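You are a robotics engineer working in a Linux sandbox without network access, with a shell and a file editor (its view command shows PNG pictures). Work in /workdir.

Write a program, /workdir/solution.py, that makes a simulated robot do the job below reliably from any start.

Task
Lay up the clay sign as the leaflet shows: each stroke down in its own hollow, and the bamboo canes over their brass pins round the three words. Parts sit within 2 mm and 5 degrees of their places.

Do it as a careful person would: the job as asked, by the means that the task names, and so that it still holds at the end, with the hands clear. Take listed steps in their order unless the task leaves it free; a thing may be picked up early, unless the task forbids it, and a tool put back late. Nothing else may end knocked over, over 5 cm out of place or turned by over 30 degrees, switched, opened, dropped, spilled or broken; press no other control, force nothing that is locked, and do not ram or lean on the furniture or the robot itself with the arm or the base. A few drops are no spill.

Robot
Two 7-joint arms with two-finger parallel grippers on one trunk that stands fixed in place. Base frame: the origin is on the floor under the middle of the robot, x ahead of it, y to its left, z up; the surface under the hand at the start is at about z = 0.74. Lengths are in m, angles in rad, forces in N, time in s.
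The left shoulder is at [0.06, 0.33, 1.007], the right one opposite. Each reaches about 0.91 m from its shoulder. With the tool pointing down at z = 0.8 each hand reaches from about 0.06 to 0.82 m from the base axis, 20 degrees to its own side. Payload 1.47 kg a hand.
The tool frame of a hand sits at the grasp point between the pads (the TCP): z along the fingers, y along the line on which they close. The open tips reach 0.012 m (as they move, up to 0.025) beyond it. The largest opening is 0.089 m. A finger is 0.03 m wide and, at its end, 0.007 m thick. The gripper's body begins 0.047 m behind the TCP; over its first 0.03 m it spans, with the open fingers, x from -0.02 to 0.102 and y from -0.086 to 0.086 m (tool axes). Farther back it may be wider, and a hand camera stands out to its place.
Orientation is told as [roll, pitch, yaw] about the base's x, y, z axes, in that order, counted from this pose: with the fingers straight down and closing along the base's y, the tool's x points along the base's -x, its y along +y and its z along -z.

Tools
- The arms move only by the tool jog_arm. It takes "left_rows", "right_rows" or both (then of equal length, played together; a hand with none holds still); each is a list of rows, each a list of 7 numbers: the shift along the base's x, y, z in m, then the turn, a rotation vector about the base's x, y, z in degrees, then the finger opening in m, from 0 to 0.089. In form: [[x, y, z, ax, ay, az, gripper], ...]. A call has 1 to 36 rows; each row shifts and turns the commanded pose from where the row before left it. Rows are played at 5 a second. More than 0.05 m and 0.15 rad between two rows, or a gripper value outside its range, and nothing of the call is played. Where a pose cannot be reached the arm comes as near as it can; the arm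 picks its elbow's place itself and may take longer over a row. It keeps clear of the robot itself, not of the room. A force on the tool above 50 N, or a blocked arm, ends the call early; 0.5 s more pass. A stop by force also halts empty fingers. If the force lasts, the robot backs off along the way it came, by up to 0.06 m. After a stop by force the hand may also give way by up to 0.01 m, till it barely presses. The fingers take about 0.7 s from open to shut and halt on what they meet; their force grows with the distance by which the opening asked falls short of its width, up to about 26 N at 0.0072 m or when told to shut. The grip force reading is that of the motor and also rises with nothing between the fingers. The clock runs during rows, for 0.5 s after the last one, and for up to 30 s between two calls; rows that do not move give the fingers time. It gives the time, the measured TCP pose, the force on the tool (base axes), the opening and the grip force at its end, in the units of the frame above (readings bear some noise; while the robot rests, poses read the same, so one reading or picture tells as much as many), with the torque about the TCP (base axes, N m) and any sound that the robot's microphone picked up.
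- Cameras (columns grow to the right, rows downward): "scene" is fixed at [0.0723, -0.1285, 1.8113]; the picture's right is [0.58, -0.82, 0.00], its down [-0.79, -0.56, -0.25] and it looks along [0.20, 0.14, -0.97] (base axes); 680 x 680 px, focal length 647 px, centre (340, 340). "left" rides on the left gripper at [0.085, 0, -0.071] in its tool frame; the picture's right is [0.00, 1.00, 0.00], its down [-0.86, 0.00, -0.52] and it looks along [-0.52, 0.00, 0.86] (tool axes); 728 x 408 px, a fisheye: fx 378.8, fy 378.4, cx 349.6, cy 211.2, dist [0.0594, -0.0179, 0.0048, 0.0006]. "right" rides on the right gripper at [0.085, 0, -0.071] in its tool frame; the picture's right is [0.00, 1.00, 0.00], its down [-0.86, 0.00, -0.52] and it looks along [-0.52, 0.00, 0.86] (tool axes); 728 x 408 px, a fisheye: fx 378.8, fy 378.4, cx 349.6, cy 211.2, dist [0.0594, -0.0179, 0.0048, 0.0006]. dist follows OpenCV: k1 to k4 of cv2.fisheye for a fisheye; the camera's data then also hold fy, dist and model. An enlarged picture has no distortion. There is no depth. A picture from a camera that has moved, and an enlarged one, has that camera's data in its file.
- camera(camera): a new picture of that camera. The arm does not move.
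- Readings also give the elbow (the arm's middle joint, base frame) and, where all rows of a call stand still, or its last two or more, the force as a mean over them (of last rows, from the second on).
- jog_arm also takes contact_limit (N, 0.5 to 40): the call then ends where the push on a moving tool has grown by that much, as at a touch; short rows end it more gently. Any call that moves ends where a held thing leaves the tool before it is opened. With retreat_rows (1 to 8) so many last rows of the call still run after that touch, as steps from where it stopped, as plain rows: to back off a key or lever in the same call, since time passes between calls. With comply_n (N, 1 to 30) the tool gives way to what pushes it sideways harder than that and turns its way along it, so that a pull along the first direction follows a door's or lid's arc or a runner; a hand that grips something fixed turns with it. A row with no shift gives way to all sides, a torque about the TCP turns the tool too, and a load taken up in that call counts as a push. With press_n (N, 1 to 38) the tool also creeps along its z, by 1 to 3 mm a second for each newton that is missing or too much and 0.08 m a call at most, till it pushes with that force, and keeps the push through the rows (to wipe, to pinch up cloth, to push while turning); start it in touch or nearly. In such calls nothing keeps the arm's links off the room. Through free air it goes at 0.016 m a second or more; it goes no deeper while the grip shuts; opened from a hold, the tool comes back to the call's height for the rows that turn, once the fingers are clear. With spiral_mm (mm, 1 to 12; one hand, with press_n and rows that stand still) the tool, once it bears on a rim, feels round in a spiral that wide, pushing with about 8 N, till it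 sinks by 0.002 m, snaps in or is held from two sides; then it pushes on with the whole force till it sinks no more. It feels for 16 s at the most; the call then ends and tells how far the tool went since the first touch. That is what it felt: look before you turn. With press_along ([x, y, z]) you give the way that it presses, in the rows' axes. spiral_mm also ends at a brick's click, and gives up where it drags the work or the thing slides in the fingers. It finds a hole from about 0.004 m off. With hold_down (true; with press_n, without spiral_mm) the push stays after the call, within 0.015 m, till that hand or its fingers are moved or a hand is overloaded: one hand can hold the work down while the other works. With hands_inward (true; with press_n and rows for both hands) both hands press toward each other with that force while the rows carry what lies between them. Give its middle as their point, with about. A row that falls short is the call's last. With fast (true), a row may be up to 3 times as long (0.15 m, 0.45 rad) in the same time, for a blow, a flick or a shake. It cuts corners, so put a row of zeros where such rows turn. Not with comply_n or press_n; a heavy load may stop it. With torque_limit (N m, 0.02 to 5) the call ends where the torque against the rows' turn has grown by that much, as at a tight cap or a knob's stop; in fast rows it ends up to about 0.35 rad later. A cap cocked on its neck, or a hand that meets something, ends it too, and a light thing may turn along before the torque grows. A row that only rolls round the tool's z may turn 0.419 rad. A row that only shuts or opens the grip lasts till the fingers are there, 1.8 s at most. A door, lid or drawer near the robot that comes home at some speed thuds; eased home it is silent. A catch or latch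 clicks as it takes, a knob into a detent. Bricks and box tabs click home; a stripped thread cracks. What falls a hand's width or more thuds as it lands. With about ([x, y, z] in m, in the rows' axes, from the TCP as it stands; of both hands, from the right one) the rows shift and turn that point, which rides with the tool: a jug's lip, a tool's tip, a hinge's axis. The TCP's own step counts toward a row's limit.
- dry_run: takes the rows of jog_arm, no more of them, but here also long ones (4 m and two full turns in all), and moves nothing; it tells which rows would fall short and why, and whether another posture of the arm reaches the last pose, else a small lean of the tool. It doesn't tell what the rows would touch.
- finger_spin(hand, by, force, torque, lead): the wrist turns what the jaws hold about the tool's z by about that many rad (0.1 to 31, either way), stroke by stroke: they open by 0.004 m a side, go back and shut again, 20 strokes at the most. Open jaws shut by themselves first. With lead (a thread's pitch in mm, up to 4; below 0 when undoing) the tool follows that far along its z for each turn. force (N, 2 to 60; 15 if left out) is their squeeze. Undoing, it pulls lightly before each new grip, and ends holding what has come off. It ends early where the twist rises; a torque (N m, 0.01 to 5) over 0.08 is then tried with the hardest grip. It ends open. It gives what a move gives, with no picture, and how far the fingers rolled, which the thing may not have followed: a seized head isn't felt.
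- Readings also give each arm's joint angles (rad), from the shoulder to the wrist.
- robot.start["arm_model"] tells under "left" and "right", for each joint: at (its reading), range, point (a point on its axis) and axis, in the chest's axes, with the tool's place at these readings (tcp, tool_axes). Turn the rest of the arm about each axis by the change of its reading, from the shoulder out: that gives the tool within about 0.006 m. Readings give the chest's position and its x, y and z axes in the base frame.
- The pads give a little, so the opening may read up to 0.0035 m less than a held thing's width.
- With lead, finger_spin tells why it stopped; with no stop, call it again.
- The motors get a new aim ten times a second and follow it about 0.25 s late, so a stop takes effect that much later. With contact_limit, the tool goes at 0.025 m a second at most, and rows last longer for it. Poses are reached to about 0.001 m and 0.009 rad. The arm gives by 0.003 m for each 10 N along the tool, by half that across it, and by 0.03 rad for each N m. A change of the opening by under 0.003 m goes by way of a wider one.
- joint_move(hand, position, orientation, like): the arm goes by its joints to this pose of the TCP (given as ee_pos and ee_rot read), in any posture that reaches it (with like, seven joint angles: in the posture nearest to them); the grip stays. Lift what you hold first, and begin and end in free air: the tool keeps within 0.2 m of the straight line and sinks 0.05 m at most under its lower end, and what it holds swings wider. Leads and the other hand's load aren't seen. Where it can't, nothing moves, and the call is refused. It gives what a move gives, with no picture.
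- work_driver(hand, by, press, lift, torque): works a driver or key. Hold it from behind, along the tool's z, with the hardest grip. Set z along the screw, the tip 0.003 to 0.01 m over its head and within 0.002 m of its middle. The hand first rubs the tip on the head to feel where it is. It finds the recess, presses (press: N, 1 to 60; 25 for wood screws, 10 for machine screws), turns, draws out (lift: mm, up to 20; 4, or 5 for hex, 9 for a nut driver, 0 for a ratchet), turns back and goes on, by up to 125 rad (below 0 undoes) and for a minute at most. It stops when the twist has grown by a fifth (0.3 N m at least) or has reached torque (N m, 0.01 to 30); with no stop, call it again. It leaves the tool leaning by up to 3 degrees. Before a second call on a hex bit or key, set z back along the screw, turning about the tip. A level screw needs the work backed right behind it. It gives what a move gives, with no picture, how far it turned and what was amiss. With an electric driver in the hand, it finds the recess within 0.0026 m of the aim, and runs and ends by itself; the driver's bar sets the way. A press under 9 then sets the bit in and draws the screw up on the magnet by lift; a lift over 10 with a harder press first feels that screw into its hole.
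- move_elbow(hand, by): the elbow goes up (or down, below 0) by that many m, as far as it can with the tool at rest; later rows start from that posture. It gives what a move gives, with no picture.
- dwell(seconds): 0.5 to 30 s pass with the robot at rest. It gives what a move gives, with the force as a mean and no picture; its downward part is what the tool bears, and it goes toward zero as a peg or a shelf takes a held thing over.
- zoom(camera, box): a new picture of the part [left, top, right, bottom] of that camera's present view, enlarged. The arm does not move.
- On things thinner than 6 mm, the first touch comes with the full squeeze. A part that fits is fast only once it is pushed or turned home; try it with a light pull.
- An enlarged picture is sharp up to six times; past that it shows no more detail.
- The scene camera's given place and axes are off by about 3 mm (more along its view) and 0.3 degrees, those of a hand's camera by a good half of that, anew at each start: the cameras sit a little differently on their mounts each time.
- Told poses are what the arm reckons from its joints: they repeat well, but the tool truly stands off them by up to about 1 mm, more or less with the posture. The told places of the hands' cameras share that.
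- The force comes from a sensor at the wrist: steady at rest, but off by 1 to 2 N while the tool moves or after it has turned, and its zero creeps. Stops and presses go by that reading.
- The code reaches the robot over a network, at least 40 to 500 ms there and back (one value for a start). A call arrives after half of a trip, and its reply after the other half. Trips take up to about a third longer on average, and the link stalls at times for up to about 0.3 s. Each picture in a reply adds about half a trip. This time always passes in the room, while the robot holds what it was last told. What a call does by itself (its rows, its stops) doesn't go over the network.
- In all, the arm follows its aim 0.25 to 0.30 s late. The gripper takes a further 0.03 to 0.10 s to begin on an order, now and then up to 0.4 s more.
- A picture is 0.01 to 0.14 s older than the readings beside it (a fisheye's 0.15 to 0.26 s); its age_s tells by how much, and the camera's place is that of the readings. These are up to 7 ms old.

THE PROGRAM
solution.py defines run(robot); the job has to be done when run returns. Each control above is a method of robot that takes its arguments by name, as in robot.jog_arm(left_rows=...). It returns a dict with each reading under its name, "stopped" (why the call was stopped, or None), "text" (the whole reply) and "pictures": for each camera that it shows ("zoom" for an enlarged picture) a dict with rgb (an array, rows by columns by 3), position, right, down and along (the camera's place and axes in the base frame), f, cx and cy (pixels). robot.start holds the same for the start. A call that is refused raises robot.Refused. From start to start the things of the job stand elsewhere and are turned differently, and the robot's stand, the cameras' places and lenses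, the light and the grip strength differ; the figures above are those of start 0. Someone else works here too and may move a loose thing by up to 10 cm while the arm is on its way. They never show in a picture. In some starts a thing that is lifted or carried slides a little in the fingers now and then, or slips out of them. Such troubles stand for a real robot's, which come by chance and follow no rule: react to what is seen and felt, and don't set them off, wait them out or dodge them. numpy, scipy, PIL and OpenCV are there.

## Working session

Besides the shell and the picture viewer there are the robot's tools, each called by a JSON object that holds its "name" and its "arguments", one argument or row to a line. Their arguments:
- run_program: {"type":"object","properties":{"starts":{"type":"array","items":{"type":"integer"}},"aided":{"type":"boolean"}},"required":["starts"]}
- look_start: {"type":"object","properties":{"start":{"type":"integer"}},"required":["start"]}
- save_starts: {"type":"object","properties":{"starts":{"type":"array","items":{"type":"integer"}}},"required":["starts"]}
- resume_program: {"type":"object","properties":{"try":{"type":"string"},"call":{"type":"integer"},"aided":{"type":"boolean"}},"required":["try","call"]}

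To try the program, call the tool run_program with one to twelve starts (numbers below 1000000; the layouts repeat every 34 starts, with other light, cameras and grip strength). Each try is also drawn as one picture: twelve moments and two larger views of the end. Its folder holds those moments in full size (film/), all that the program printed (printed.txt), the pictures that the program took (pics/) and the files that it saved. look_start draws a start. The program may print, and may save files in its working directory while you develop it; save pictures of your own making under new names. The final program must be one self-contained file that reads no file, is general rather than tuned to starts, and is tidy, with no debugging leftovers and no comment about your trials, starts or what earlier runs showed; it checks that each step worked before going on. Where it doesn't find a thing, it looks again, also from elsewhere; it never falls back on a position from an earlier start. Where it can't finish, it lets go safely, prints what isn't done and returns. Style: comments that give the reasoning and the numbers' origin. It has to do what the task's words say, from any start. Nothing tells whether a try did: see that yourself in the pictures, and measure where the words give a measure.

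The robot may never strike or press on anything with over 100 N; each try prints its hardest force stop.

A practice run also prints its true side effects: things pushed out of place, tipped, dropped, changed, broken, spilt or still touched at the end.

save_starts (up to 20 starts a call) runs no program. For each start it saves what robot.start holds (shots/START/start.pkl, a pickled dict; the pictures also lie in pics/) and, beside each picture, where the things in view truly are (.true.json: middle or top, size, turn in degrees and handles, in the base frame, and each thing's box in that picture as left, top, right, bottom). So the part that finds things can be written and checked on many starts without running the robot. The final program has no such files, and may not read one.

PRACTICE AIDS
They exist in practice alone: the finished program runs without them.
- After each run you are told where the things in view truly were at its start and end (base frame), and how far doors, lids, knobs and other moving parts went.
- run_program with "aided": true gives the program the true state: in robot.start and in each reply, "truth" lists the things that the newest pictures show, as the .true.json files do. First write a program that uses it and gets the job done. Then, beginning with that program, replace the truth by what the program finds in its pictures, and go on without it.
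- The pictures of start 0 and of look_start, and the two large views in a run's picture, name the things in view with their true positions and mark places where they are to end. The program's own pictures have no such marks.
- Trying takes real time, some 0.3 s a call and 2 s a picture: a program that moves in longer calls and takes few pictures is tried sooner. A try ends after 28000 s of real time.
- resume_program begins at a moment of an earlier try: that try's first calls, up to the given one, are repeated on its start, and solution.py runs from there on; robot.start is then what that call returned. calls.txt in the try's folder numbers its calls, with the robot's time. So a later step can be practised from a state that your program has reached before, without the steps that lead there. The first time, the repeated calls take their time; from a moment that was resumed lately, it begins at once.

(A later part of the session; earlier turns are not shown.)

```bash
cd /workdir/w; ls; wc -l src/*.py; cat build.py; cat ed.py
```

```text
004_start15.npy
007_start24.npy
build.py
cat.py
core.py
dev.py
devlog.py
e1.py
e2.py
e3.py
ed.py
g1.py
g10.py
g2.py
g3.py
g4.py
g5.py
g6.py
g7.py
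g8.py
g9.py
hollows.pkl
kin.py
lay.py
ld.py
m.png
m2.png
mont.py
src
src_v1
src_v2
t1.py
t10.py
t11.py
t12.py
t13.py
t14.py
t15.py
t16.py
t17.py
t18.py
t19.py
t2.py
t3.py
t4.py
t5.py
t6.py
t7.py
t8.py
t9.py
tiles.npy
tr.py
vk.py
x.npy
y.npy
  140 src/a_geom.py
  183 src/b_model.py
  283 src/c_view.py
  128 src/d_find.py
  199 src/e_arm.py
  214 src/f_bench.py
  214 src/g_plan.py
  455 src/h_job.py
 1816 total
import sys,glob
# build.py final | build.py [only-expression]
parts=[open(f).read().strip('\n') for f in sorted(glob.glob('/workdir/w/src/*.py'))]
s='\n\n\n'.join(parts)+'\n'
if sys.argv[1:]==['final']: s=''.join(l for l in s.splitlines(True) if not l.rstrip().endswith('# DEV'))
else: s+=open('/workdir/w/devlog.py').read()+'ONLY = '+('lambda job: '+sys.argv[1] if sys.argv[1:] else 'None')+'\n'
compile(s,'solution.py','exec');open('/workdir/solution.py','w').write(s);print(len(s.splitlines()),'lines')
def sub(f,a,b):
    f='/workdir/w/'+(f if '.' in f else 'src/'+[x for x in __import__('os').listdir('/workdir/w/src') if x.startswith(f+'_')][0])
    s=open(f).read()
    assert s.count(a)==1,(f,s.count(a),a)
    open(f,'w').write(s.replace(a,b))
def between(f,a,z,b):
    """replace from a up to (not including) z"""
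    f='/workdir/w/'+(f if '.' in f else 'src/'+[x for x in __import__('os').listdir('/workdir/w/src') if x.startswith(f+'_')][0])
    s=open(f).read()
    assert s.count(a)==1,(f,s.count(a),a)
    i=s.index(a);j=s.index(z,i+1) if z else len(s)
    open(f,'w').write(s[:i]+b+s[j:])
```

View /workdir/w/m.png

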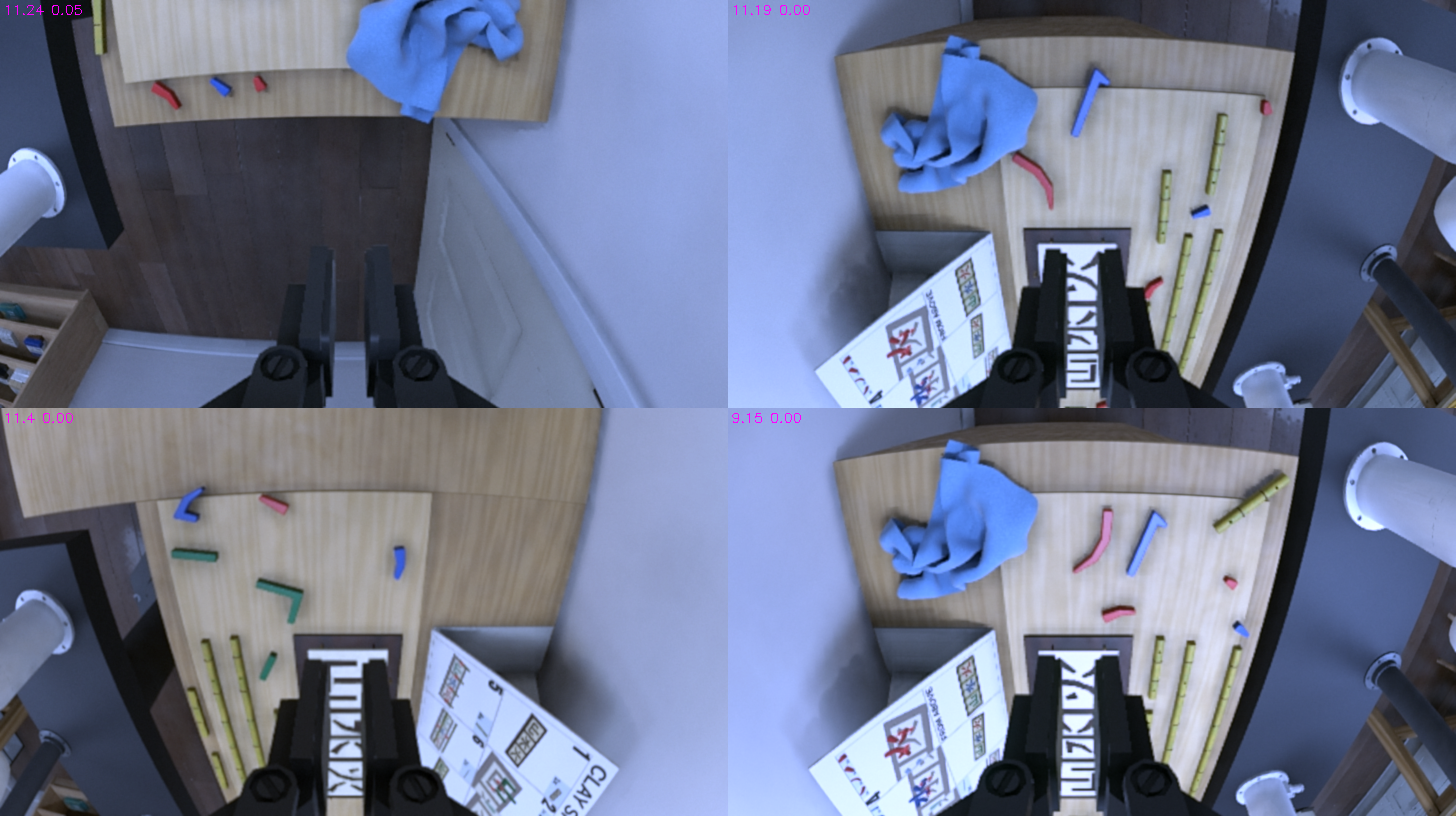

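```bash
cd /workdir/w; cat src/a_geom.py src/b_model.py
```

```text
from collections import namedtuple
from contextlib import suppress
from copy import copy
from functools import partial
from itertools import product

import cv2
import numpy as np
from scipy.ndimage import gaussian_filter1d
from scipy.spatial import ConvexHull, KDTree
from scipy.spatial.transform import Rotation

MM = 0.001
DEG = np.pi / 180
X, Y, Z = np.eye(3)


# ---------------------------------------------------------------------------
# Poses (4 x 4 matrices) and convex solids
# ---------------------------------------------------------------------------

def pose(position=(0, 0, 0), axes=np.eye(3)):
    result = np.eye(4)
    result[:3, :3], result[:3, 3] = axes, position
    return result


def turn(vector, about=(0, 0, 0)):
    """The motion that turns by a rotation vector about a point."""
    axes = Rotation.from_rotvec(vector).as_matrix()
    return pose(about - axes @ about, axes)


def inverse(frame):
    return pose(-frame[:3, :3].T @ frame[:3, 3], frame[:3, :3].T)


def carry(frame, points):
    """Points given in a frame, told in that frame's parent."""
    return np.asarray(points) @ frame[:3, :3].T + frame[:3, 3]


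def turn_between(first, second):
    """The rotation vector, in the parent's axes, from one frame to another."""
    return Rotation.from_matrix(second[:3, :3] @ first[:3, :3].T).as_rotvec()


def level_gap(first, second, points):
    """How far apart, at the most and heights aside, two frames put the same points."""
    return length((carry(first, points) - carry(second, points))[:, :2]).max()


def aligning(first, second):
    """The rotation vector of the least turn that takes one direction to another."""
    axis = np.cross(first, second)
    return angle(first, second) * (unit(axis) if axis.any() else X)


def length(vectors):
    return np.linalg.norm(vectors, axis=-1)


def unit(vectors):
    return vectors / np.maximum(length(vectors), 1e-12)[..., None]


def angle(first, second):
    return np.arccos(np.clip(unit(first) @ unit(second), -1, 1))


def at_height(points, z):
    return np.c_[points, np.full(len(points), z)]


def corners(low, high):
    return np.array([(x, y, z) for x in (low[0], high[0]) for y in (low[1], high[1])
                     for z in (low[2], high[2])], float)


def edge_normals(polygon):
    """Outward normals of an anticlockwise polygon; edge i starts at corner i."""
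    return unit(np.roll(polygon, -1, 0) - polygon)[:, ::-1] * (1, -1)


def inset(polygon, by):
    after = edge_normals(polygon)
    before = np.roll(after, 1, 0)
    return polygon - by * (before + after) / (1 + (before * after).sum(1))[:, None]


def along_outline(polygon, spacing, margin=0.0):
    """Points on a polygon's edges, `margin` clear of its corners, and their normals."""
    points, normals = [], []
    for start, end, normal in zip(polygon, np.roll(polygon, -1, 0), edge_normals(polygon)):
        span = length(end - start)
        steps = np.linspace(margin, span - margin, int(span / spacing) + 2)
        points += [start + step * unit(end - start) for step in steps]
        normals += [normal] * len(steps)
    return np.array(points), np.array(normals)


class Convex:
    """A convex solid that can tell its outline and what it hides from an eye."""

    def __init__(self, points):
        hull = ConvexHull(points)
        self.points = points[hull.vertices]
        self.faces = hull.equations
        self.planes = np.unique(self.faces.round(7), axis=0)
        face, corner = np.nonzero(hull.neighbors > np.arange(len(hull.neighbors))[:, None])
        self.sides = np.c_[face, hull.neighbors[face, corner]]
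        self.edges = points[np.c_[hull.simplices[face, corner - 1],
                                  hull.simplices[face, corner - 2]]]

    def outline(self, eye, spacing):
        """Points on the outline, and the outward normals of the sight planes through them."""
        facing = self.faces[:, :3] @ eye + self.faces[:, 3] > 0
        edges = self.edges[facing[self.sides[:, 0]] != facing[self.sides[:, 1]]]
        start, step = edges[:, 0], edges[:, 1] - edges[:, 0]
        normals = np.cross(unit(start - eye), step)
        spans = length(normals)
        normals *= np.sign(((start - self.points.mean(0)) * normals).sum(1))[:, None]
        ends = np.cumsum(spans)
        marks = np.arange(spacing / 2, ends[-1], spacing)
        index = np.searchsorted(ends, marks)
        share = 1 - (ends[index] - marks) / spans[index]
        return start[index] + share[:, None] * step[index], unit(normals[index])

    def clearance(self, points):
        """How far the nearest point is outside at the least; below zero, how deep inside."""
        return (points @ self.planes[:, :3].T + self.planes[:, 3]).max(1).min(initial=1.0)

    def entry(self, eye, points):
        """Where each sight line enters the solid: 0 at the eye, 1 at its point, inf never."""
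        slope = (points - eye) @ self.planes[:, :3].T
        slope[slope == 0] = 1e-15
        crossing = -(self.planes[:, :3] @ eye + self.planes[:, 3]) / slope
        enter = np.where(slope < 0, crossing, 0).max(1)
        return np.where(enter < np.where(slope > 0, crossing, np.inf).min(1), enter, np.inf)


# ---------------------------------------------------------------------------
# The kit. Its sizes were measured in enlarged hand-camera pictures, scaled by
# the arm's own travel. The sign's frame has its origin in the middle, on the
# floor of the hollows, with x along the words and y up the characters.
# ---------------------------------------------------------------------------

SIGN_HALF = np.array([203, 77]) * MM
SIGN_BASE = 8 * MM     # thickness of the dark plate under the tiles
TILE_HALF = 56 * MM
TILE_PITCH = 126 * MM
TILE_TOP = 5 * MM      # also the depth of the hollows
PIN_TOP = 11.5 * MM
HOLE_RADIUS = 2.1 * MM  # for pins of radius 1.5 mm
PART_HEIGHT = 14 * MM
STROKE_PLAY = 0.7 * MM  # between a stroke and its hollow, on each side
STROKE_CORNER, STROKE_EDGE = 2.1 * MM, 1.5 * MM  # radii of upright and of level edges
CANE_RADIUS = 6 * MM   # a cane is 12 mm wide, flat below and half round above
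COLOURS = ("green", "blue", "red", "bamboo")

# Corners of each hollow in mm from its tile's middle: anticlockwise, down one
# flank and back up the other. The order within a word leaves the fingers room.
HOLLOWS = {
    "angled green": [(-38.65, 13.65), (-39.16, -37.25), (24.68, -36.72), (24.67, -25.44),
                     (-26.86, -24.95), (-27.35, 13.67)],
    "long green": [(-6.13, 41.65), (-6.13, -21.71), (6.18, -21.75), (6.16, 41.65)],
    "short green": [(28.89, 13.55), (28.87, -37.69), (41.17, -37.69), (41.2, 13.48)],
    "angled blue": [(-41.41, 9.92), (-24.67, 9.6), (-28.96, -3.99), (-43.61, -22.28),
                    (-39.29, -26.66), (-19.02, -10.04), (-7.15, 22.57), (-41.8, 20.17)],
    "hooked blue": [(-4.51, 43.64), (-5.05, -28.87), (-14.5, -28.47), (-16.64, -35.3),
                    (7.24, -45.54), (6.71, 43.64)],
    "curved blue": [(9.79, 0.49), (19.97, -17.94), (39.55, -32.75), (47.68, -19.88),
                    (28.31, -10.03), (15.68, 4.56)],
    "short blue": [(16.97, 9.01), (40.35, 25.11), (30.76, 35.79), (12.26, 14.22)],
    "long red": [(-7.49, 43.77), (-8.04, 8.3), (-18.44, -14.46), (-41.31, -36.03),
                 (-37.53, -40.77), (-9.52, -21.65), (4.07, 5.47), (5.64, 43.4)],
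    "curved red": [(5.76, -7.46), (16.02, -27.12), (37.47, -42.79), (45.52, -29.83),
                   (23.94, -18.9), (11.65, -3.64)],
    "short red": [(20.33, 2.25), (46.84, 27.76), (35.96, 37.0), (14.99, 6.83)],
    "drop red": [(-37.86, 17.9), (-33.82, -0.64), (-19.68, 5.53), (-30.6, 21.11)],
}


def rectangle(half, middle=(0, 0)):
    return np.array([(-1, -1), (1, -1), (1, 1), (-1, 1)]) * half + middle


def prism(plan, low, high):
    return Convex(np.vstack([at_height(plan, low), at_height(plan, high)]))


def hollow_outline(name):
    tile = COLOURS.index(name.split()[-1]) - 1
    return np.array(HOLLOWS[name]) * MM + (tile * TILE_PITCH, 0)


def sign_rims():
    """Points on the upper edges of the tiles, normals that point off the white, and tangents."""
    tiles = [rectangle(TILE_HALF, (tile * TILE_PITCH, 0)) for tile in (-1, 0, 1)]
    found = [along_outline(outline, 4 * MM, margin=2 * MM)
             for outline in tiles + [hollow_outline(name)[::-1] for name in HOLLOWS]]
    points, normals = (np.vstack(part) for part in zip(*found))
    return at_height(points, TILE_TOP), at_height(normals, 0), np.cross(Z, at_height(normals, 0))


class Shape:
    """A solid made of convex pieces; its shells are coarser and 1.5 mm larger."""

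    def __init__(self, name, colour, pieces, plans):
        self.name, self.colour = name, colour
        self.pieces = [Convex(piece) for piece in pieces]
        self.shells = [prism(plan, -8 * MM, 8 * MM) for plan in plans]
        self.points = np.vstack([piece.points for piece in self.pieces])
        self.radius = length(self.points).max()
        self.droop = self.radius * 5 * DEG  # allowed for in case it swivels in the fingers
        self.spacing = np.clip(length(np.ptp(self.points, axis=0)) / 60, 0.4 * MM, 1.2 * MM)

    def outline(self, eye):
        found = []
        for piece in self.pieces:
            points, normals = piece.outline(eye, self.spacing)
            for other in self.pieces:
                if other is not piece:
                    free = np.isinf(other.entry(eye, points + 0.1 * MM * normals))
                    points, normals = points[free], normals[free]
            found.append((points, normals))
        return [np.vstack(part) for part in zip(*found)]

    def apart(self, first, second):
        """The distance and the angle between two poses, look-alike turns apart."""
        return (length(first[:3, 3] - second[:3, 3]),
                min(length(turn_between(first @ twin, second)) for twin in self.twins))


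class Stroke(Shape):
    """A clay stroke. Its frame is at its centre of mass and, in place, parallel to the sign's.

    skin: points on its surface; rests: its directions that can point down when
    it lies; normals: those of the faces that a finger could lie against;
    chord: from end to end; twins: turns that leave it looking the same;
    homes: its place on the sign; entry: height of its foot when it starts to go in.
    """

    flank = PART_HEIGHT - 2 * STROKE_EDGE  # height of the flat of its sides
    entry = TILE_TOP
    bare = TILE_TOP + 0.5 * MM  # left free under the fingertips, so that it can go right in

    def __init__(self, name):
        outline = inset(hollow_outline(name), STROKE_PLAY)
        moments = cv2.moments(np.float32(outline / MM))
        middle = np.array([moments["m10"], moments["m01"]]) / moments["m00"] * MM
        core = at_height(inset(outline - middle, STROKE_CORNER), 0)
        round_about = np.array([(np.cos(a), np.sin(a)) for a in np.arange(16) * np.pi / 8])
        bead = np.vstack([
            at_height(round_about * (STROKE_CORNER - STROKE_EDGE * (1 - np.cos(a))),
                      side * (PART_HEIGHT / 2 - STROKE_EDGE * (1 - np.sin(a))))
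            for a in np.linspace(0, np.pi / 2, 5) for side in (-1, 1)])
        limbs = [[i, i + 1, -i - 2, -i - 1] for i in range(len(core) // 2 - 1)]
        super().__init__(name + " stroke", name.split()[-1],
                         [(core[limb, None] + bead).reshape(-1, 3) for limb in limbs],
                         [inset(outline - middle, -1.5 * MM)[limb] for limb in limbs])
        rim, _ = along_outline(outline - middle, 1.2 * MM, margin=1.2 * MM)
        self.skin = np.vstack([at_height(rim, z * MM) for z in np.linspace(-7, 7, 8)])
        spine = (core + core[::-1])[:len(core) // 2] / 2
        self.chord = unit(spine[-1] - spine[0])
        hull = outline[ConvexHull(outline).vertices]
        broad = length(np.roll(hull, -1, 0) - hull) > 0.5 * self.radius
        self.rests = [-Z, Z, *at_height(edge_normals(hull)[broad], 0)]
        self.normals = [Z]
        for normal in at_height(np.vstack([edge_normals(outline), edge_normals(hull)]), 0):
            if abs(np.array(self.normals) @ normal).max() < np.cos(1.5 * DEG):
                self.normals.append(normal)
        self.twins = [pose()]
        if len(limbs) == 1:  # mirror symmetric, and alike above and below
            self.twins.append(turn(np.pi * self.chord))
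            if abs(length(core[0] - core[3]) - length(core[1] - core[2])) < 0.5 * MM:
                self.twins += [turn(np.pi * Z) @ twin for twin in self.twins]
        self.homes = [pose((*middle, PART_HEIGHT / 2))]


class Cane(Shape):
    """A bamboo cane along x, with the same attributes as a stroke, and rings and holes."""

    flank = 7.2 * MM
    entry = PIN_TOP
    bare = 3.5 * MM  # the pads must reach the flat of its sides; it slides down the last 1.5 mm

    def __init__(self, name, half, hole, rings, homes):
        arc = np.array([(np.cos(a), np.sin(a)) for a in np.linspace(0, np.pi, 25)])
        axis = np.array([0, PART_HEIGHT / 2 - CANE_RADIUS])
        foot = np.array([(-6, -6.2), (-5.2, -7), (5.2, -7), (6, -6.2)]) * MM  # chamfered
        section = np.vstack([CANE_RADIUS * arc + axis, foot])

        def at_stations(points, stations):
            return np.vstack([np.c_[np.full(len(points), x), points] for x in stations])

        super().__init__(name, "bamboo", [at_stations(section, (-half, half))],
                         [rectangle(np.array([half, CANE_RADIUS]) + 1.5 * MM)])
        skin = np.vstack([section[:25:4], foot, np.array([(-6, -1.5), (-6, -4), (6, -1.5), (6, -4),
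                                                          (-2, -7), (2, -7)]) * MM])
        self.skin = at_stations(skin, np.linspace(-half, half, int(half / (1.5 * MM))))
        flanks = np.array([(y, z) for y in (-6, 6) for z in (-1, -3, -5)]) * MM
        self.rings = at_stations(np.vstack([section[:25:2], flanks]), rings)
        self.ring_normals = at_stations(np.vstack([arc[::2], unit(flanks * (1, 0))]), 0 * rings)
        radial = np.tile(at_height(np.vstack([arc[:-1:3], -arc[:-1:3]]), 0), (2, 1))
        rims = HOLE_RADIUS * radial + np.repeat([-hole * X, hole * X], 16, axis=0)
        rims[:, 2] = axis[1] + np.sqrt(CANE_RADIUS ** 2 - rims[:, 1] ** 2)
        self.hole, self.holes = hole, (rims, -radial, np.cross(Z, radial))
        self.chord, self.normals, self.rests = X, [Y, Z], [-Z, Y, -Y]
        self.twins = [pose(), turn(np.pi * Z)]
        self.homes = [pose((x, y, PART_HEIGHT / 2)) @ turn(yaw * Z) for x, y, yaw in homes]


RIMS = sign_rims()
TILES = prism(rectangle((TILE_PITCH + TILE_HALF, TILE_HALF)), -5 * MM, TILE_TOP + 1 * MM)
STROKES = [Stroke(name) for name in HOLLOWS]
SHORT_CANE = Cane("short cane", 56 * MM, 36 * MM, np.array([-18, 18]) * MM,
                  [(x * TILE_PITCH, 0, np.pi / 2) for x in (-1.5, -0.5, 0.5, 1.5)])
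LONG_CANE = Cane("long cane", 196 * MM, 126 * MM, np.arange(-2.5, 3) * 66 * MM,
                 [(0, y * TILE_PITCH, 0) for y in (0.5, -0.5)])
SHAPES = STROKES + [SHORT_CANE, LONG_CANE]  # in the leaflet's order
PINS = np.array([carry(home, side * cane.hole * X)[:2] for cane in (SHORT_CANE, LONG_CANE)
                 for home in cane.homes for side in (-1, 1)])
```

```bash
cd /workdir/w; cat src/c_view.py src/d_find.py
```

```text
# ---------------------------------------------------------------------------
# Pictures
# ---------------------------------------------------------------------------

def colour_score(rgb, colour):
    """Above zero where a pixel, balanced so that the wood is grey, has the colour.

    Ratios of the channels are used because they hold in shadow too. Each limit
    lies halfway between the backgrounds and the palest sheen of the colour.
    """
    red, green, blue = np.moveaxis(np.log(rgb + 4), -1, 0)
    warm, cool = red - green, blue - green
    if colour == "red":
        return warm - 0.28
    if colour == "green":
        return np.minimum(-warm - 0.22, 0.42 - cool)
    if colour == "blue":
        return cool - 0.45
    if colour == "bamboo":
        return np.minimum(-cool - 1.3 * warm - 0.17, warm + 0.25)
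    if colour == "white":
        return np.minimum(cool - 0.17, green - np.log(70))
    return np.log(70) - green  # the black fingers


# Channel weights that are near zero on the backgrounds and, being linear, have
# their steepest slope exactly on a blurred edge.
CONTRAST = {"red": (1, -1, 0), "green": (-1, 1, 0), "blue": (0, -1, 1),
            "bamboo": (-0.5, 1.5, -1), "black": (0, -1, 0)}


# A solid that spoils the sight lines that meet it within `depth` times their length.
Screen = namedtuple("Screen", "pose solid depth", defaults=[1])


def told_pose(picture):
    axes = np.array([picture[axis] for axis in ("right", "down", "along")]).T
    return pose(picture["position"], Rotation.from_matrix(axes).as_matrix())


class View:
    """A picture, balanced to the colour of the wood, with its camera's pose."""

    def __init__(self, picture, frame, wood=(1, 1, 1)):
        self.pose = frame
        self.rgb = picture["rgb"] / np.float32(wood)
        self.size = np.array(self.rgb.shape[1::-1])
        self.focal = np.array([picture["f"], picture.get("fy", picture["f"])])
        self.bend = picture.get("dist") if picture.get("model") == "fisheye" else None
        self.centre = np.array([picture["cx"], picture["cy"]]) - 0.5  # to array indices
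        self.screens = []

    @property
    def eye(self):
        return self.pose[:3, 3]

    def project(self, points):
        local = carry(inverse(self.pose), points)
        if self.bend is None:
            scale = 1 / np.maximum(local[..., 2], 1e-6)
        else:
            radius = np.maximum(length(local[..., :2]), 1e-9)
            slant = np.arctan2(radius, local[..., 2])
            scale = slant * np.polyval([*self.bend[::-1], 1], slant ** 2) / radius
        return local[..., :2] * scale[..., None] * self.focal + self.centre

    def nearer(self, frame, rise):
        """A pose shifted along the line of sight till it is so much higher."""
        sight = self.eye - frame[:3, 3]
        return pose(sight * rise / sight[2]) @ frame

    def holds(self, pixels):
        return ((pixels >= 1) & (pixels <= self.size - 2)).all(-1)

    def behind(self, screens):
        view = copy(self)
        view.screens = self.screens + list(screens)
        return view

    def shows(self, points):
        """Whether the points are in the picture and not screened."""
        seen = self.holds(self.project(points))
        for frame, solid, depth in self.screens:
            back = inverse(frame)
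            seen &= solid.entry(carry(back, self.eye), carry(back, points)) >= depth
        return seen

    def sample(self, pixels):
        return cv2.remap(self.rgb, pixels.astype(np.float32), None, cv2.INTER_LINEAR)

    def profiles(self, points, normals, reach):
        """Colours along the normals to `reach` either way, but 5 pixels at least.

        Returns the offsets in metres, the colours, and which lie in the picture.
        """
        pixels = self.project(points)
        slope = (self.project(points + 0.1 * MM * normals) - pixels) / (0.1 * MM)
        offsets = np.maximum(reach, 5 / length(slope))[:, None] * np.linspace(-1, 1, 41)
        grid = pixels[:, None] + offsets[..., None] * slope[:, None]
        return offsets, self.sample(grid), self.holds(grid)


def peak_offset(offsets, values, near, span):
    """The offset of each row's highest value within `span` samples of `near`."""
    rows, columns = np.arange(len(values)), np.arange(values.shape[1])
    best = np.where(abs(columns - near[:, None]) <= span, values, -np.inf).argmax(1)
    best = np.clip(best, 1, values.shape[1] - 2)
    before, top, after = (values[rows, best + shift] for shift in (-1, 0, 1))
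    between = 0.5 * (after - before) / np.maximum(2 * top - before - after, 1e-6)
    return offsets[rows, best] + np.clip(between, -1, 1) * (offsets[:, 1] - offsets[:, 0])


def falling(values):
    return -gaussian_filter1d(values, 1.2, axis=1, order=1, mode="nearest")


def colour_gaps(view, points, normals, colour, reach):
    """How far out along each normal the colour ends; NaN where it doesn't within reach."""
    if not len(points):
        return np.zeros(0)
    offsets, rgb, valid = view.profiles(points, normals, reach)
    inside = gaussian_filter1d(colour_score(rgb, colour), 1, axis=1) > 0
    leaves = inside[:, :-1] & ~inside[:, 1:] & valid[:, :-1] & np.roll(valid, -2, 1)[:, :-1]
    nearest = np.where(leaves, abs(offsets[:, :-1]), np.inf).argmin(1)
    gaps = peak_offset(offsets, falling(rgb @ CONTRAST[colour]), nearest, 3)
    return np.where(leaves.any(1), gaps, np.nan)


def dark_gaps(view, points, normals, reach):
    """How far out along each normal it gets darker, which profiles are whole, and the
    colours on both sides. Where a rim's wall shows there are two steps; the rim is the first.
    """
    if not len(points):
        return np.zeros(0), np.zeros(0, bool), np.zeros((2, 0, 3))
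    offsets, rgb, valid = view.profiles(points, normals, reach)
    drop = falling(rgb.mean(2))
    strong = (drop > 0.5 * drop.max(1, keepdims=True)) & (drop >= np.roll(drop, -1, 1))
    first = strong.argmax(1)
    sides = rgb[np.arange(len(first)), np.clip([first - 6, first + 6], 0, 40)]
    good = (first > 1) & (first < 39) & (sides[1].mean(1) < 0.88 * sides[0].mean(1))
    return np.where(good, peak_offset(offsets, drop, first, 1), np.nan), valid.all(1), sides


def outline_gaps(shape, frame, view, reach):
    """A shape's outline points and normals, and how far out the picture has each.

    A flank seen at under 25 degrees may mirror the ground instead of showing
    its colour, so there the colour may end at its foot or at its top.
    """
    eye = carry(inverse(frame), view.eye)
    points, normals = shape.outline(eye)
    up = np.sign(eye[2]) * Z
    facing = (unit(eye - points) * unit(normals * (1, 1, 0))).sum(1)
    grazed = (normals @ up < -0.005) & (facing < np.sin(25 * DEG))
    tops = carry(frame, points + shape.flank * grazed[:, None] * up)
    points, normals = carry(frame, points), normals @ frame[:3, :3].T
    seen = view.shows(points)
    points, tops, normals = points[seen], tops[seen], normals[seen]
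    gaps, top_gaps = (colour_gaps(view, at, normals, shape.colour, reach) for at in (points, tops))
    higher = np.isnan(gaps) | (abs(top_gaps) < abs(gaps))
    return np.where(higher[:, None], tops, points), normals, np.where(higher, top_gaps, gaps)


def ring_gaps(shape, frame, view, reach):
    """The same for the edges of a cane's dark rings, which fix it lengthwise.

    A ring is 1.5 mm wide and stands 0.5 mm proud, so it hides its far foot.
    """
    eye = carry(inverse(frame), view.eye)
    middles, outward = np.tile(shape.rings, (2, 1)), np.tile(shape.ring_normals, (2, 1))
    inward = np.repeat([X, -X], len(shape.rings), axis=0)
    sight = unit(middles - eye)
    far_side = sight[:, :1] * inward[:, :1] < 0
    points = middles - 0.75 * MM * inward + 0.5 * MM * outward * far_side
    normals = unit(np.cross(np.cross(inward, outward), sight)) @ frame[:3, :3].T
    points = carry(frame, points)
    seen = view.shows(points) & ((sight * outward).sum(1) < -0.35)
    return points[seen], normals[seen], colour_gaps(view, points[seen], normals[seen],
                                                    shape.colour, reach)


def sighted(edges, frame, view):
    """Those points of some edges (points, outward normals, tangents) that a view shows."""
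    points = carry(frame, edges[0])
    seen = view.shows(points)
    outward, along = (vectors[seen] @ frame[:3, :3].T for vectors in edges[1:])
    normals = unit(np.cross(along, points[seen] - view.eye))
    return points[seen], normals * np.sign((normals * outward).sum(1))[:, None]


def hole_gaps(shape, frame, view, reach):
    """The same for the rims of a cane's holes, which tell which side is up."""
    facing = unit(carry(inverse(frame), view.eye) - shape.holes[0])[:, 2] > 0.45
    points, normals = sighted([column[facing] for column in shape.holes], frame, view)
    return points, normals, dark_gaps(view, points, normals, min(reach, 2 * MM))[0]


def part_gaps(shape, frame, view, reach):
    kinds = [outline_gaps] + [ring_gaps, hole_gaps] * isinstance(shape, Cane)
    found = [gaps_of(shape, frame, view, reach) for gaps_of in kinds]
    return [np.concatenate(column) for column in zip(*found)]


def finger_gaps(edges, frame, view, reach):
    """The same for edges of the black fingers."""
    points, normals = sighted(edges, frame, view)
    return points, normals, colour_gaps(view, points, normals, "black", reach)


def rim_gaps(frame, view, reach):
    """The same for the rims of the sign's white tiles and of their hollows."""
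    points, normals = sighted(RIMS, frame, view)
    gaps, free, sides = dark_gaps(view, points, normals, reach)
    for colour in COLOURS:  # a part in front of the rim says nothing about it
        free &= (colour_score(sides, colour) < 0).all(0)
    return points[free], normals[free], gaps[free]


class Fit:
    """A pose brought to agree with the edges in some views.

    gaps_of(frame, view, reach) measures the edges. The search narrows from
    `reach` to half a millimetre. `spread` (m, rad; along and about `axes`) is how
    far the pose may be from `prior`, and `slack` how far the earlier cameras may
    be off the last. An edge is good to a third of a pixel and to `blur`.
    """

    def __init__(self, gaps_of, prior, views, reach, spread, slack=0.0, axes=np.eye(3),
                 blur=0.03 * MM):
        frame, shifts = prior, np.zeros((len(views), 3))
        weights = np.diag(np.r_[np.broadcast_to(spread[0], 3), np.broadcast_to(spread[1], 3),
                                [slack] * (shifts.size - 3), [0] * 3, 0.06 * MM].clip(1e-6) ** -2)
        both = np.kron(np.eye(2), axes)
        weights[:6, :6] = both @ weights[:6, :6] @ both.T
        reaches = [reach]
        while reaches[-1] > 0.5 * MM:
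            reaches.append(max(0.65 * reaches[-1], 0.5 * MM))
        for reach in [reach] + reaches + reaches[-1:]:
            rows, gaps, grain = [], [], []
            for index, view in enumerate(views):
                shifted = pose(shifts[index]) @ frame
                points, normals, gap = gaps_of(shifted, view, reach)
                row = np.zeros((len(gap), len(weights)))
                row[:, :6] = np.c_[normals, np.cross(points - shifted[:3, 3], normals)]
                row[:, 6 + 3 * index:9 + 3 * index] = normals
                row[:, -1] = 1  # all edges may seem a little too far out or in
                rows.append(row)
                gaps.append(gap)
                grain.append(blur + 0.3 * length(points - view.eye) / view.focal[0])
            rows, gaps, grain = np.vstack(rows), np.concatenate(gaps), np.concatenate(grain)
            off = np.r_[frame[:3, 3] - prior[:3, 3], turn_between(prior, frame), shifts.ravel(), 0]
            step = self.solve(rows, gaps, grain, (reach - 0.5 * MM) / 3, weights, off)
            frame = pose(step[:3]) @ turn(step[3:6], frame[:3, 3]) @ frame
            shifts += step[6:-1].reshape(-1, 3)
        misses = np.nan_to_num(abs(gaps - rows @ step) / grain, nan=np.inf)
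        self.pose = frame
        self.swell = step[-1]  # DEV
        self.count = len(gaps)
        self.agreement = np.mean(misses < 3) if self.count >= 12 else 0.0
        self.misfit = np.mean(np.minimum(misses, 6) ** 2) if self.count >= 12 else 36.0

    @staticmethod
    def solve(rows, gaps, grain, tolerance, weights, off):
        """One robust least-squares step. Some eight neighbouring points err alike."""
        found = np.isfinite(gaps)
        rows, gaps, grain = rows[found], gaps[found], grain[found]
        step = np.zeros(len(weights))
        for widen in (6, 3, 1.5, 1):
            miss = (gaps - rows @ step) / (widen * (2 * grain + tolerance))
            trust = 1 / (8 * (grain + tolerance / 4) ** 2 * (1 + miss ** 2) ** 2)
            step = np.linalg.solve(rows.T * trust @ rows + weights,
                                   rows.T @ (trust * gaps) - weights @ off)
        return step


def fit_part(shape, frame, views, reach, **options):
    return Fit(partial(part_gaps, shape), frame, views, reach, **options)


def fit_sign(frame, views, reach, **options):
    return Fit(rim_gaps, frame, views, reach, **options)


# ---------------------------------------------------------------------------
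# Finding things without knowing where they are
# ---------------------------------------------------------------------------

class Chart:
    """A view redrawn as a map of the level plane through `middle`: x across, y down."""

    def __init__(self, view, middle, half, step):
        self.eye, self.step = view.eye, step
        self.corner = middle - np.r_[np.broadcast_to(half, 2), 0]
        columns, rows = np.rint(2 * (middle - self.corner)[:2] / step).astype(int) + 1
        points = self.corner + step * np.dstack(np.meshgrid(range(columns), range(rows), [0]))
        pixels, sparse = view.project(points), points[::4, ::4]
        self.rgb = view.sample(pixels)
        seen = np.float32(view.shows(sparse.reshape(-1, 3)).reshape(sparse.shape[:2]))
        self.seen = view.holds(pixels) & (cv2.resize(seen, (columns, rows)) > 0.99)

    def place(self, cell):
        return self.corner + self.step * np.r_[cell, 0]

    def shadow(self, shape, frame):
        """The convex polygons, in cells, that a shape covers as seen from the eye."""
        polygons = []
        for piece in shape.pieces:
            sight = carry(frame, piece.points) - self.eye
            hits = self.eye + sight * (self.corner[2] - self.eye[2]) / sight[:, 2:]
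            polygons.append(cv2.convexHull(np.float32((hits - self.corner)[:, :2] / self.step)))
        return polygons

    def coloured(self, colour):
        """Where the colour is; gaps as narrow as a cane's rings and holes are closed."""
        mask = np.uint8(colour_score(cv2.GaussianBlur(self.rgb, (3, 3), 0), colour) > 0)
        return self.seen & (cv2.morphologyEx(mask, cv2.MORPH_CLOSE, self.disc(2.5 * MM)) > 0)

    def disc(self, radius):
        width = 2 * round(radius / self.step) + 1
        return cv2.getStructuringElement(cv2.MORPH_ELLIPSE, (width, width))


def fill(polygons, size, corner=0):
    mask = np.zeros(size, np.uint8)
    for polygon in polygons:
        cv2.fillConvexPoly(mask, np.int32(16 * (polygon - corner)), 1, shift=4)
    return mask


def stencil(polygons):
    """The smallest mask that holds the polygons, and its corner."""
    cells = np.vstack(polygons)[:, 0]
    corner = np.floor(cells.min(0)) - 1
    return fill(polygons, (cells.max(0) - corner + 3).astype(int)[::-1], corner), corner


def edge_headings(mask):
    """The headings of a mask's straight edges, longest first."""
    contours, _ = cv2.findContours(np.uint8(mask), cv2.RETR_EXTERNAL, cv2.CHAIN_APPROX_NONE)
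    polygons = [cv2.approxPolyDP(contour, 2, True)[:, 0] for contour in contours]
    edges = np.vstack([np.roll(polygon, 1, 0) - polygon for polygon in polygons])
    headings = []
    for x, y in edges[np.argsort(-length(edges))]:
        if all(abs(np.sin(np.arctan2(y, x) - other)) > 0.07 for other in headings):
            headings.append(np.arctan2(y, x))
    return headings


def guesses(chart, patch, colour):
    """(shape, pose) of the ways in which a part could cover a coloured patch, best first.

    Only those turns are tried that lay the part's longest edge along an edge of the patch.
    """
    votes = np.float32(patch) - (chart.seen & ~chart.coloured(colour))
    middle = pose(chart.place(np.argwhere(patch).mean(0)[::-1]))
    headings = edge_headings(patch)[:4]
    found = []
    for shape in (shape for shape in SHAPES if shape.colour == colour):
        for rest in (turn(aligning(rest, -Z)) for rest in shape.rests):
            plan = [cv2.convexHull(np.float32(carry(rest, piece.points)[:, :2] / (0.5 * MM)))
                    for piece in shape.pieces]
            yaws = np.array(headings) - edge_headings(stencil(plan)[0])[0]
            for yaw in np.r_[yaws, yaws + np.pi]:
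                frame = middle @ turn(yaw * Z) @ rest
                mask, corner = stencil(chart.shadow(shape, frame))
                if np.less(mask.shape, votes.shape).all():
                    scores = cv2.matchTemplate(votes, np.float32(mask), cv2.TM_CCORR)
                    _, score, _, cell = cv2.minMaxLoc(scores)
                    shift = chart.place(cell) - chart.place(corner)
                    found.append((score, shape, pose(shift) @ frame))
    found.sort(key=lambda guess: -guess[0])
    distinct = []
    for score, shape, frame in found:
        if score > 0.75 * found[0][0] and not any(
                shape is other and shape.apart(frame, place)[1] < 12 * DEG
                for other, place in distinct):
            distinct.append((shape, frame))
    return distinct


def wood_colour(chart):
    """The colour of the bench, which is the warmer half of what a hand's camera has in view."""
    rgb = chart.rgb[chart.seen & (chart.rgb[..., 1] > 60) & (chart.rgb.max(2) < 250)]
    order = np.argsort(rgb[:, 0] / (rgb[:, 2] + 1))
    wood = np.median(rgb[order[len(order) // 2:]], axis=0)
    return wood / wood[1]


def search_sign(view, middle):
    """The sign's pose if it is in the view, by its three bright squares in a dark frame."""
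    chart = Chart(view, middle, 0.6, 4 * MM)
    bright = np.log(chart.rgb[..., 2] + 10)
    bright = np.float32(chart.seen * (bright - np.median(bright[chart.seen])))
    outlines = [rectangle(SIGN_HALF)] + [rectangle(TILE_HALF, (x * TILE_PITCH, 0))
                                         for x in (-1, 0, 1)]
    found = []
    for yaw in np.arange(0, 180, 3) * DEG:
        polygons = [carry(turn(yaw * Z), at_height(outline, 0))[:, None, :2] / chart.step
                    for outline in outlines]
        plate, corner = stencil(polygons)
        tiles = fill(polygons[1:], plate.shape, corner)
        pattern = np.float32(tiles / tiles.sum() - (plate - tiles) / (plate - tiles).sum())
        _, score, _, cell = cv2.minMaxLoc(cv2.matchTemplate(bright, pattern, cv2.TM_CCORR))
        found.append((score, pose(chart.place(cell - corner) - TILE_TOP * Z) @ turn(yaw * Z)))
    guess = max(found, key=lambda candidate: candidate[0])[1]
    fits = [fit_sign(guess @ turn(yaw * Z), [view], 6 * MM, spread=(0.02, (0.005, 0.005, 0.1)))
            for yaw in (0, np.pi)]
    best = min(fits, key=lambda fit: fit.misfit)
    search_sign.fits = fits  # DEV
    return best.pose if best.agreement > 0.75 and best.count > 0.4 * len(RIMS[0]) else None
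```

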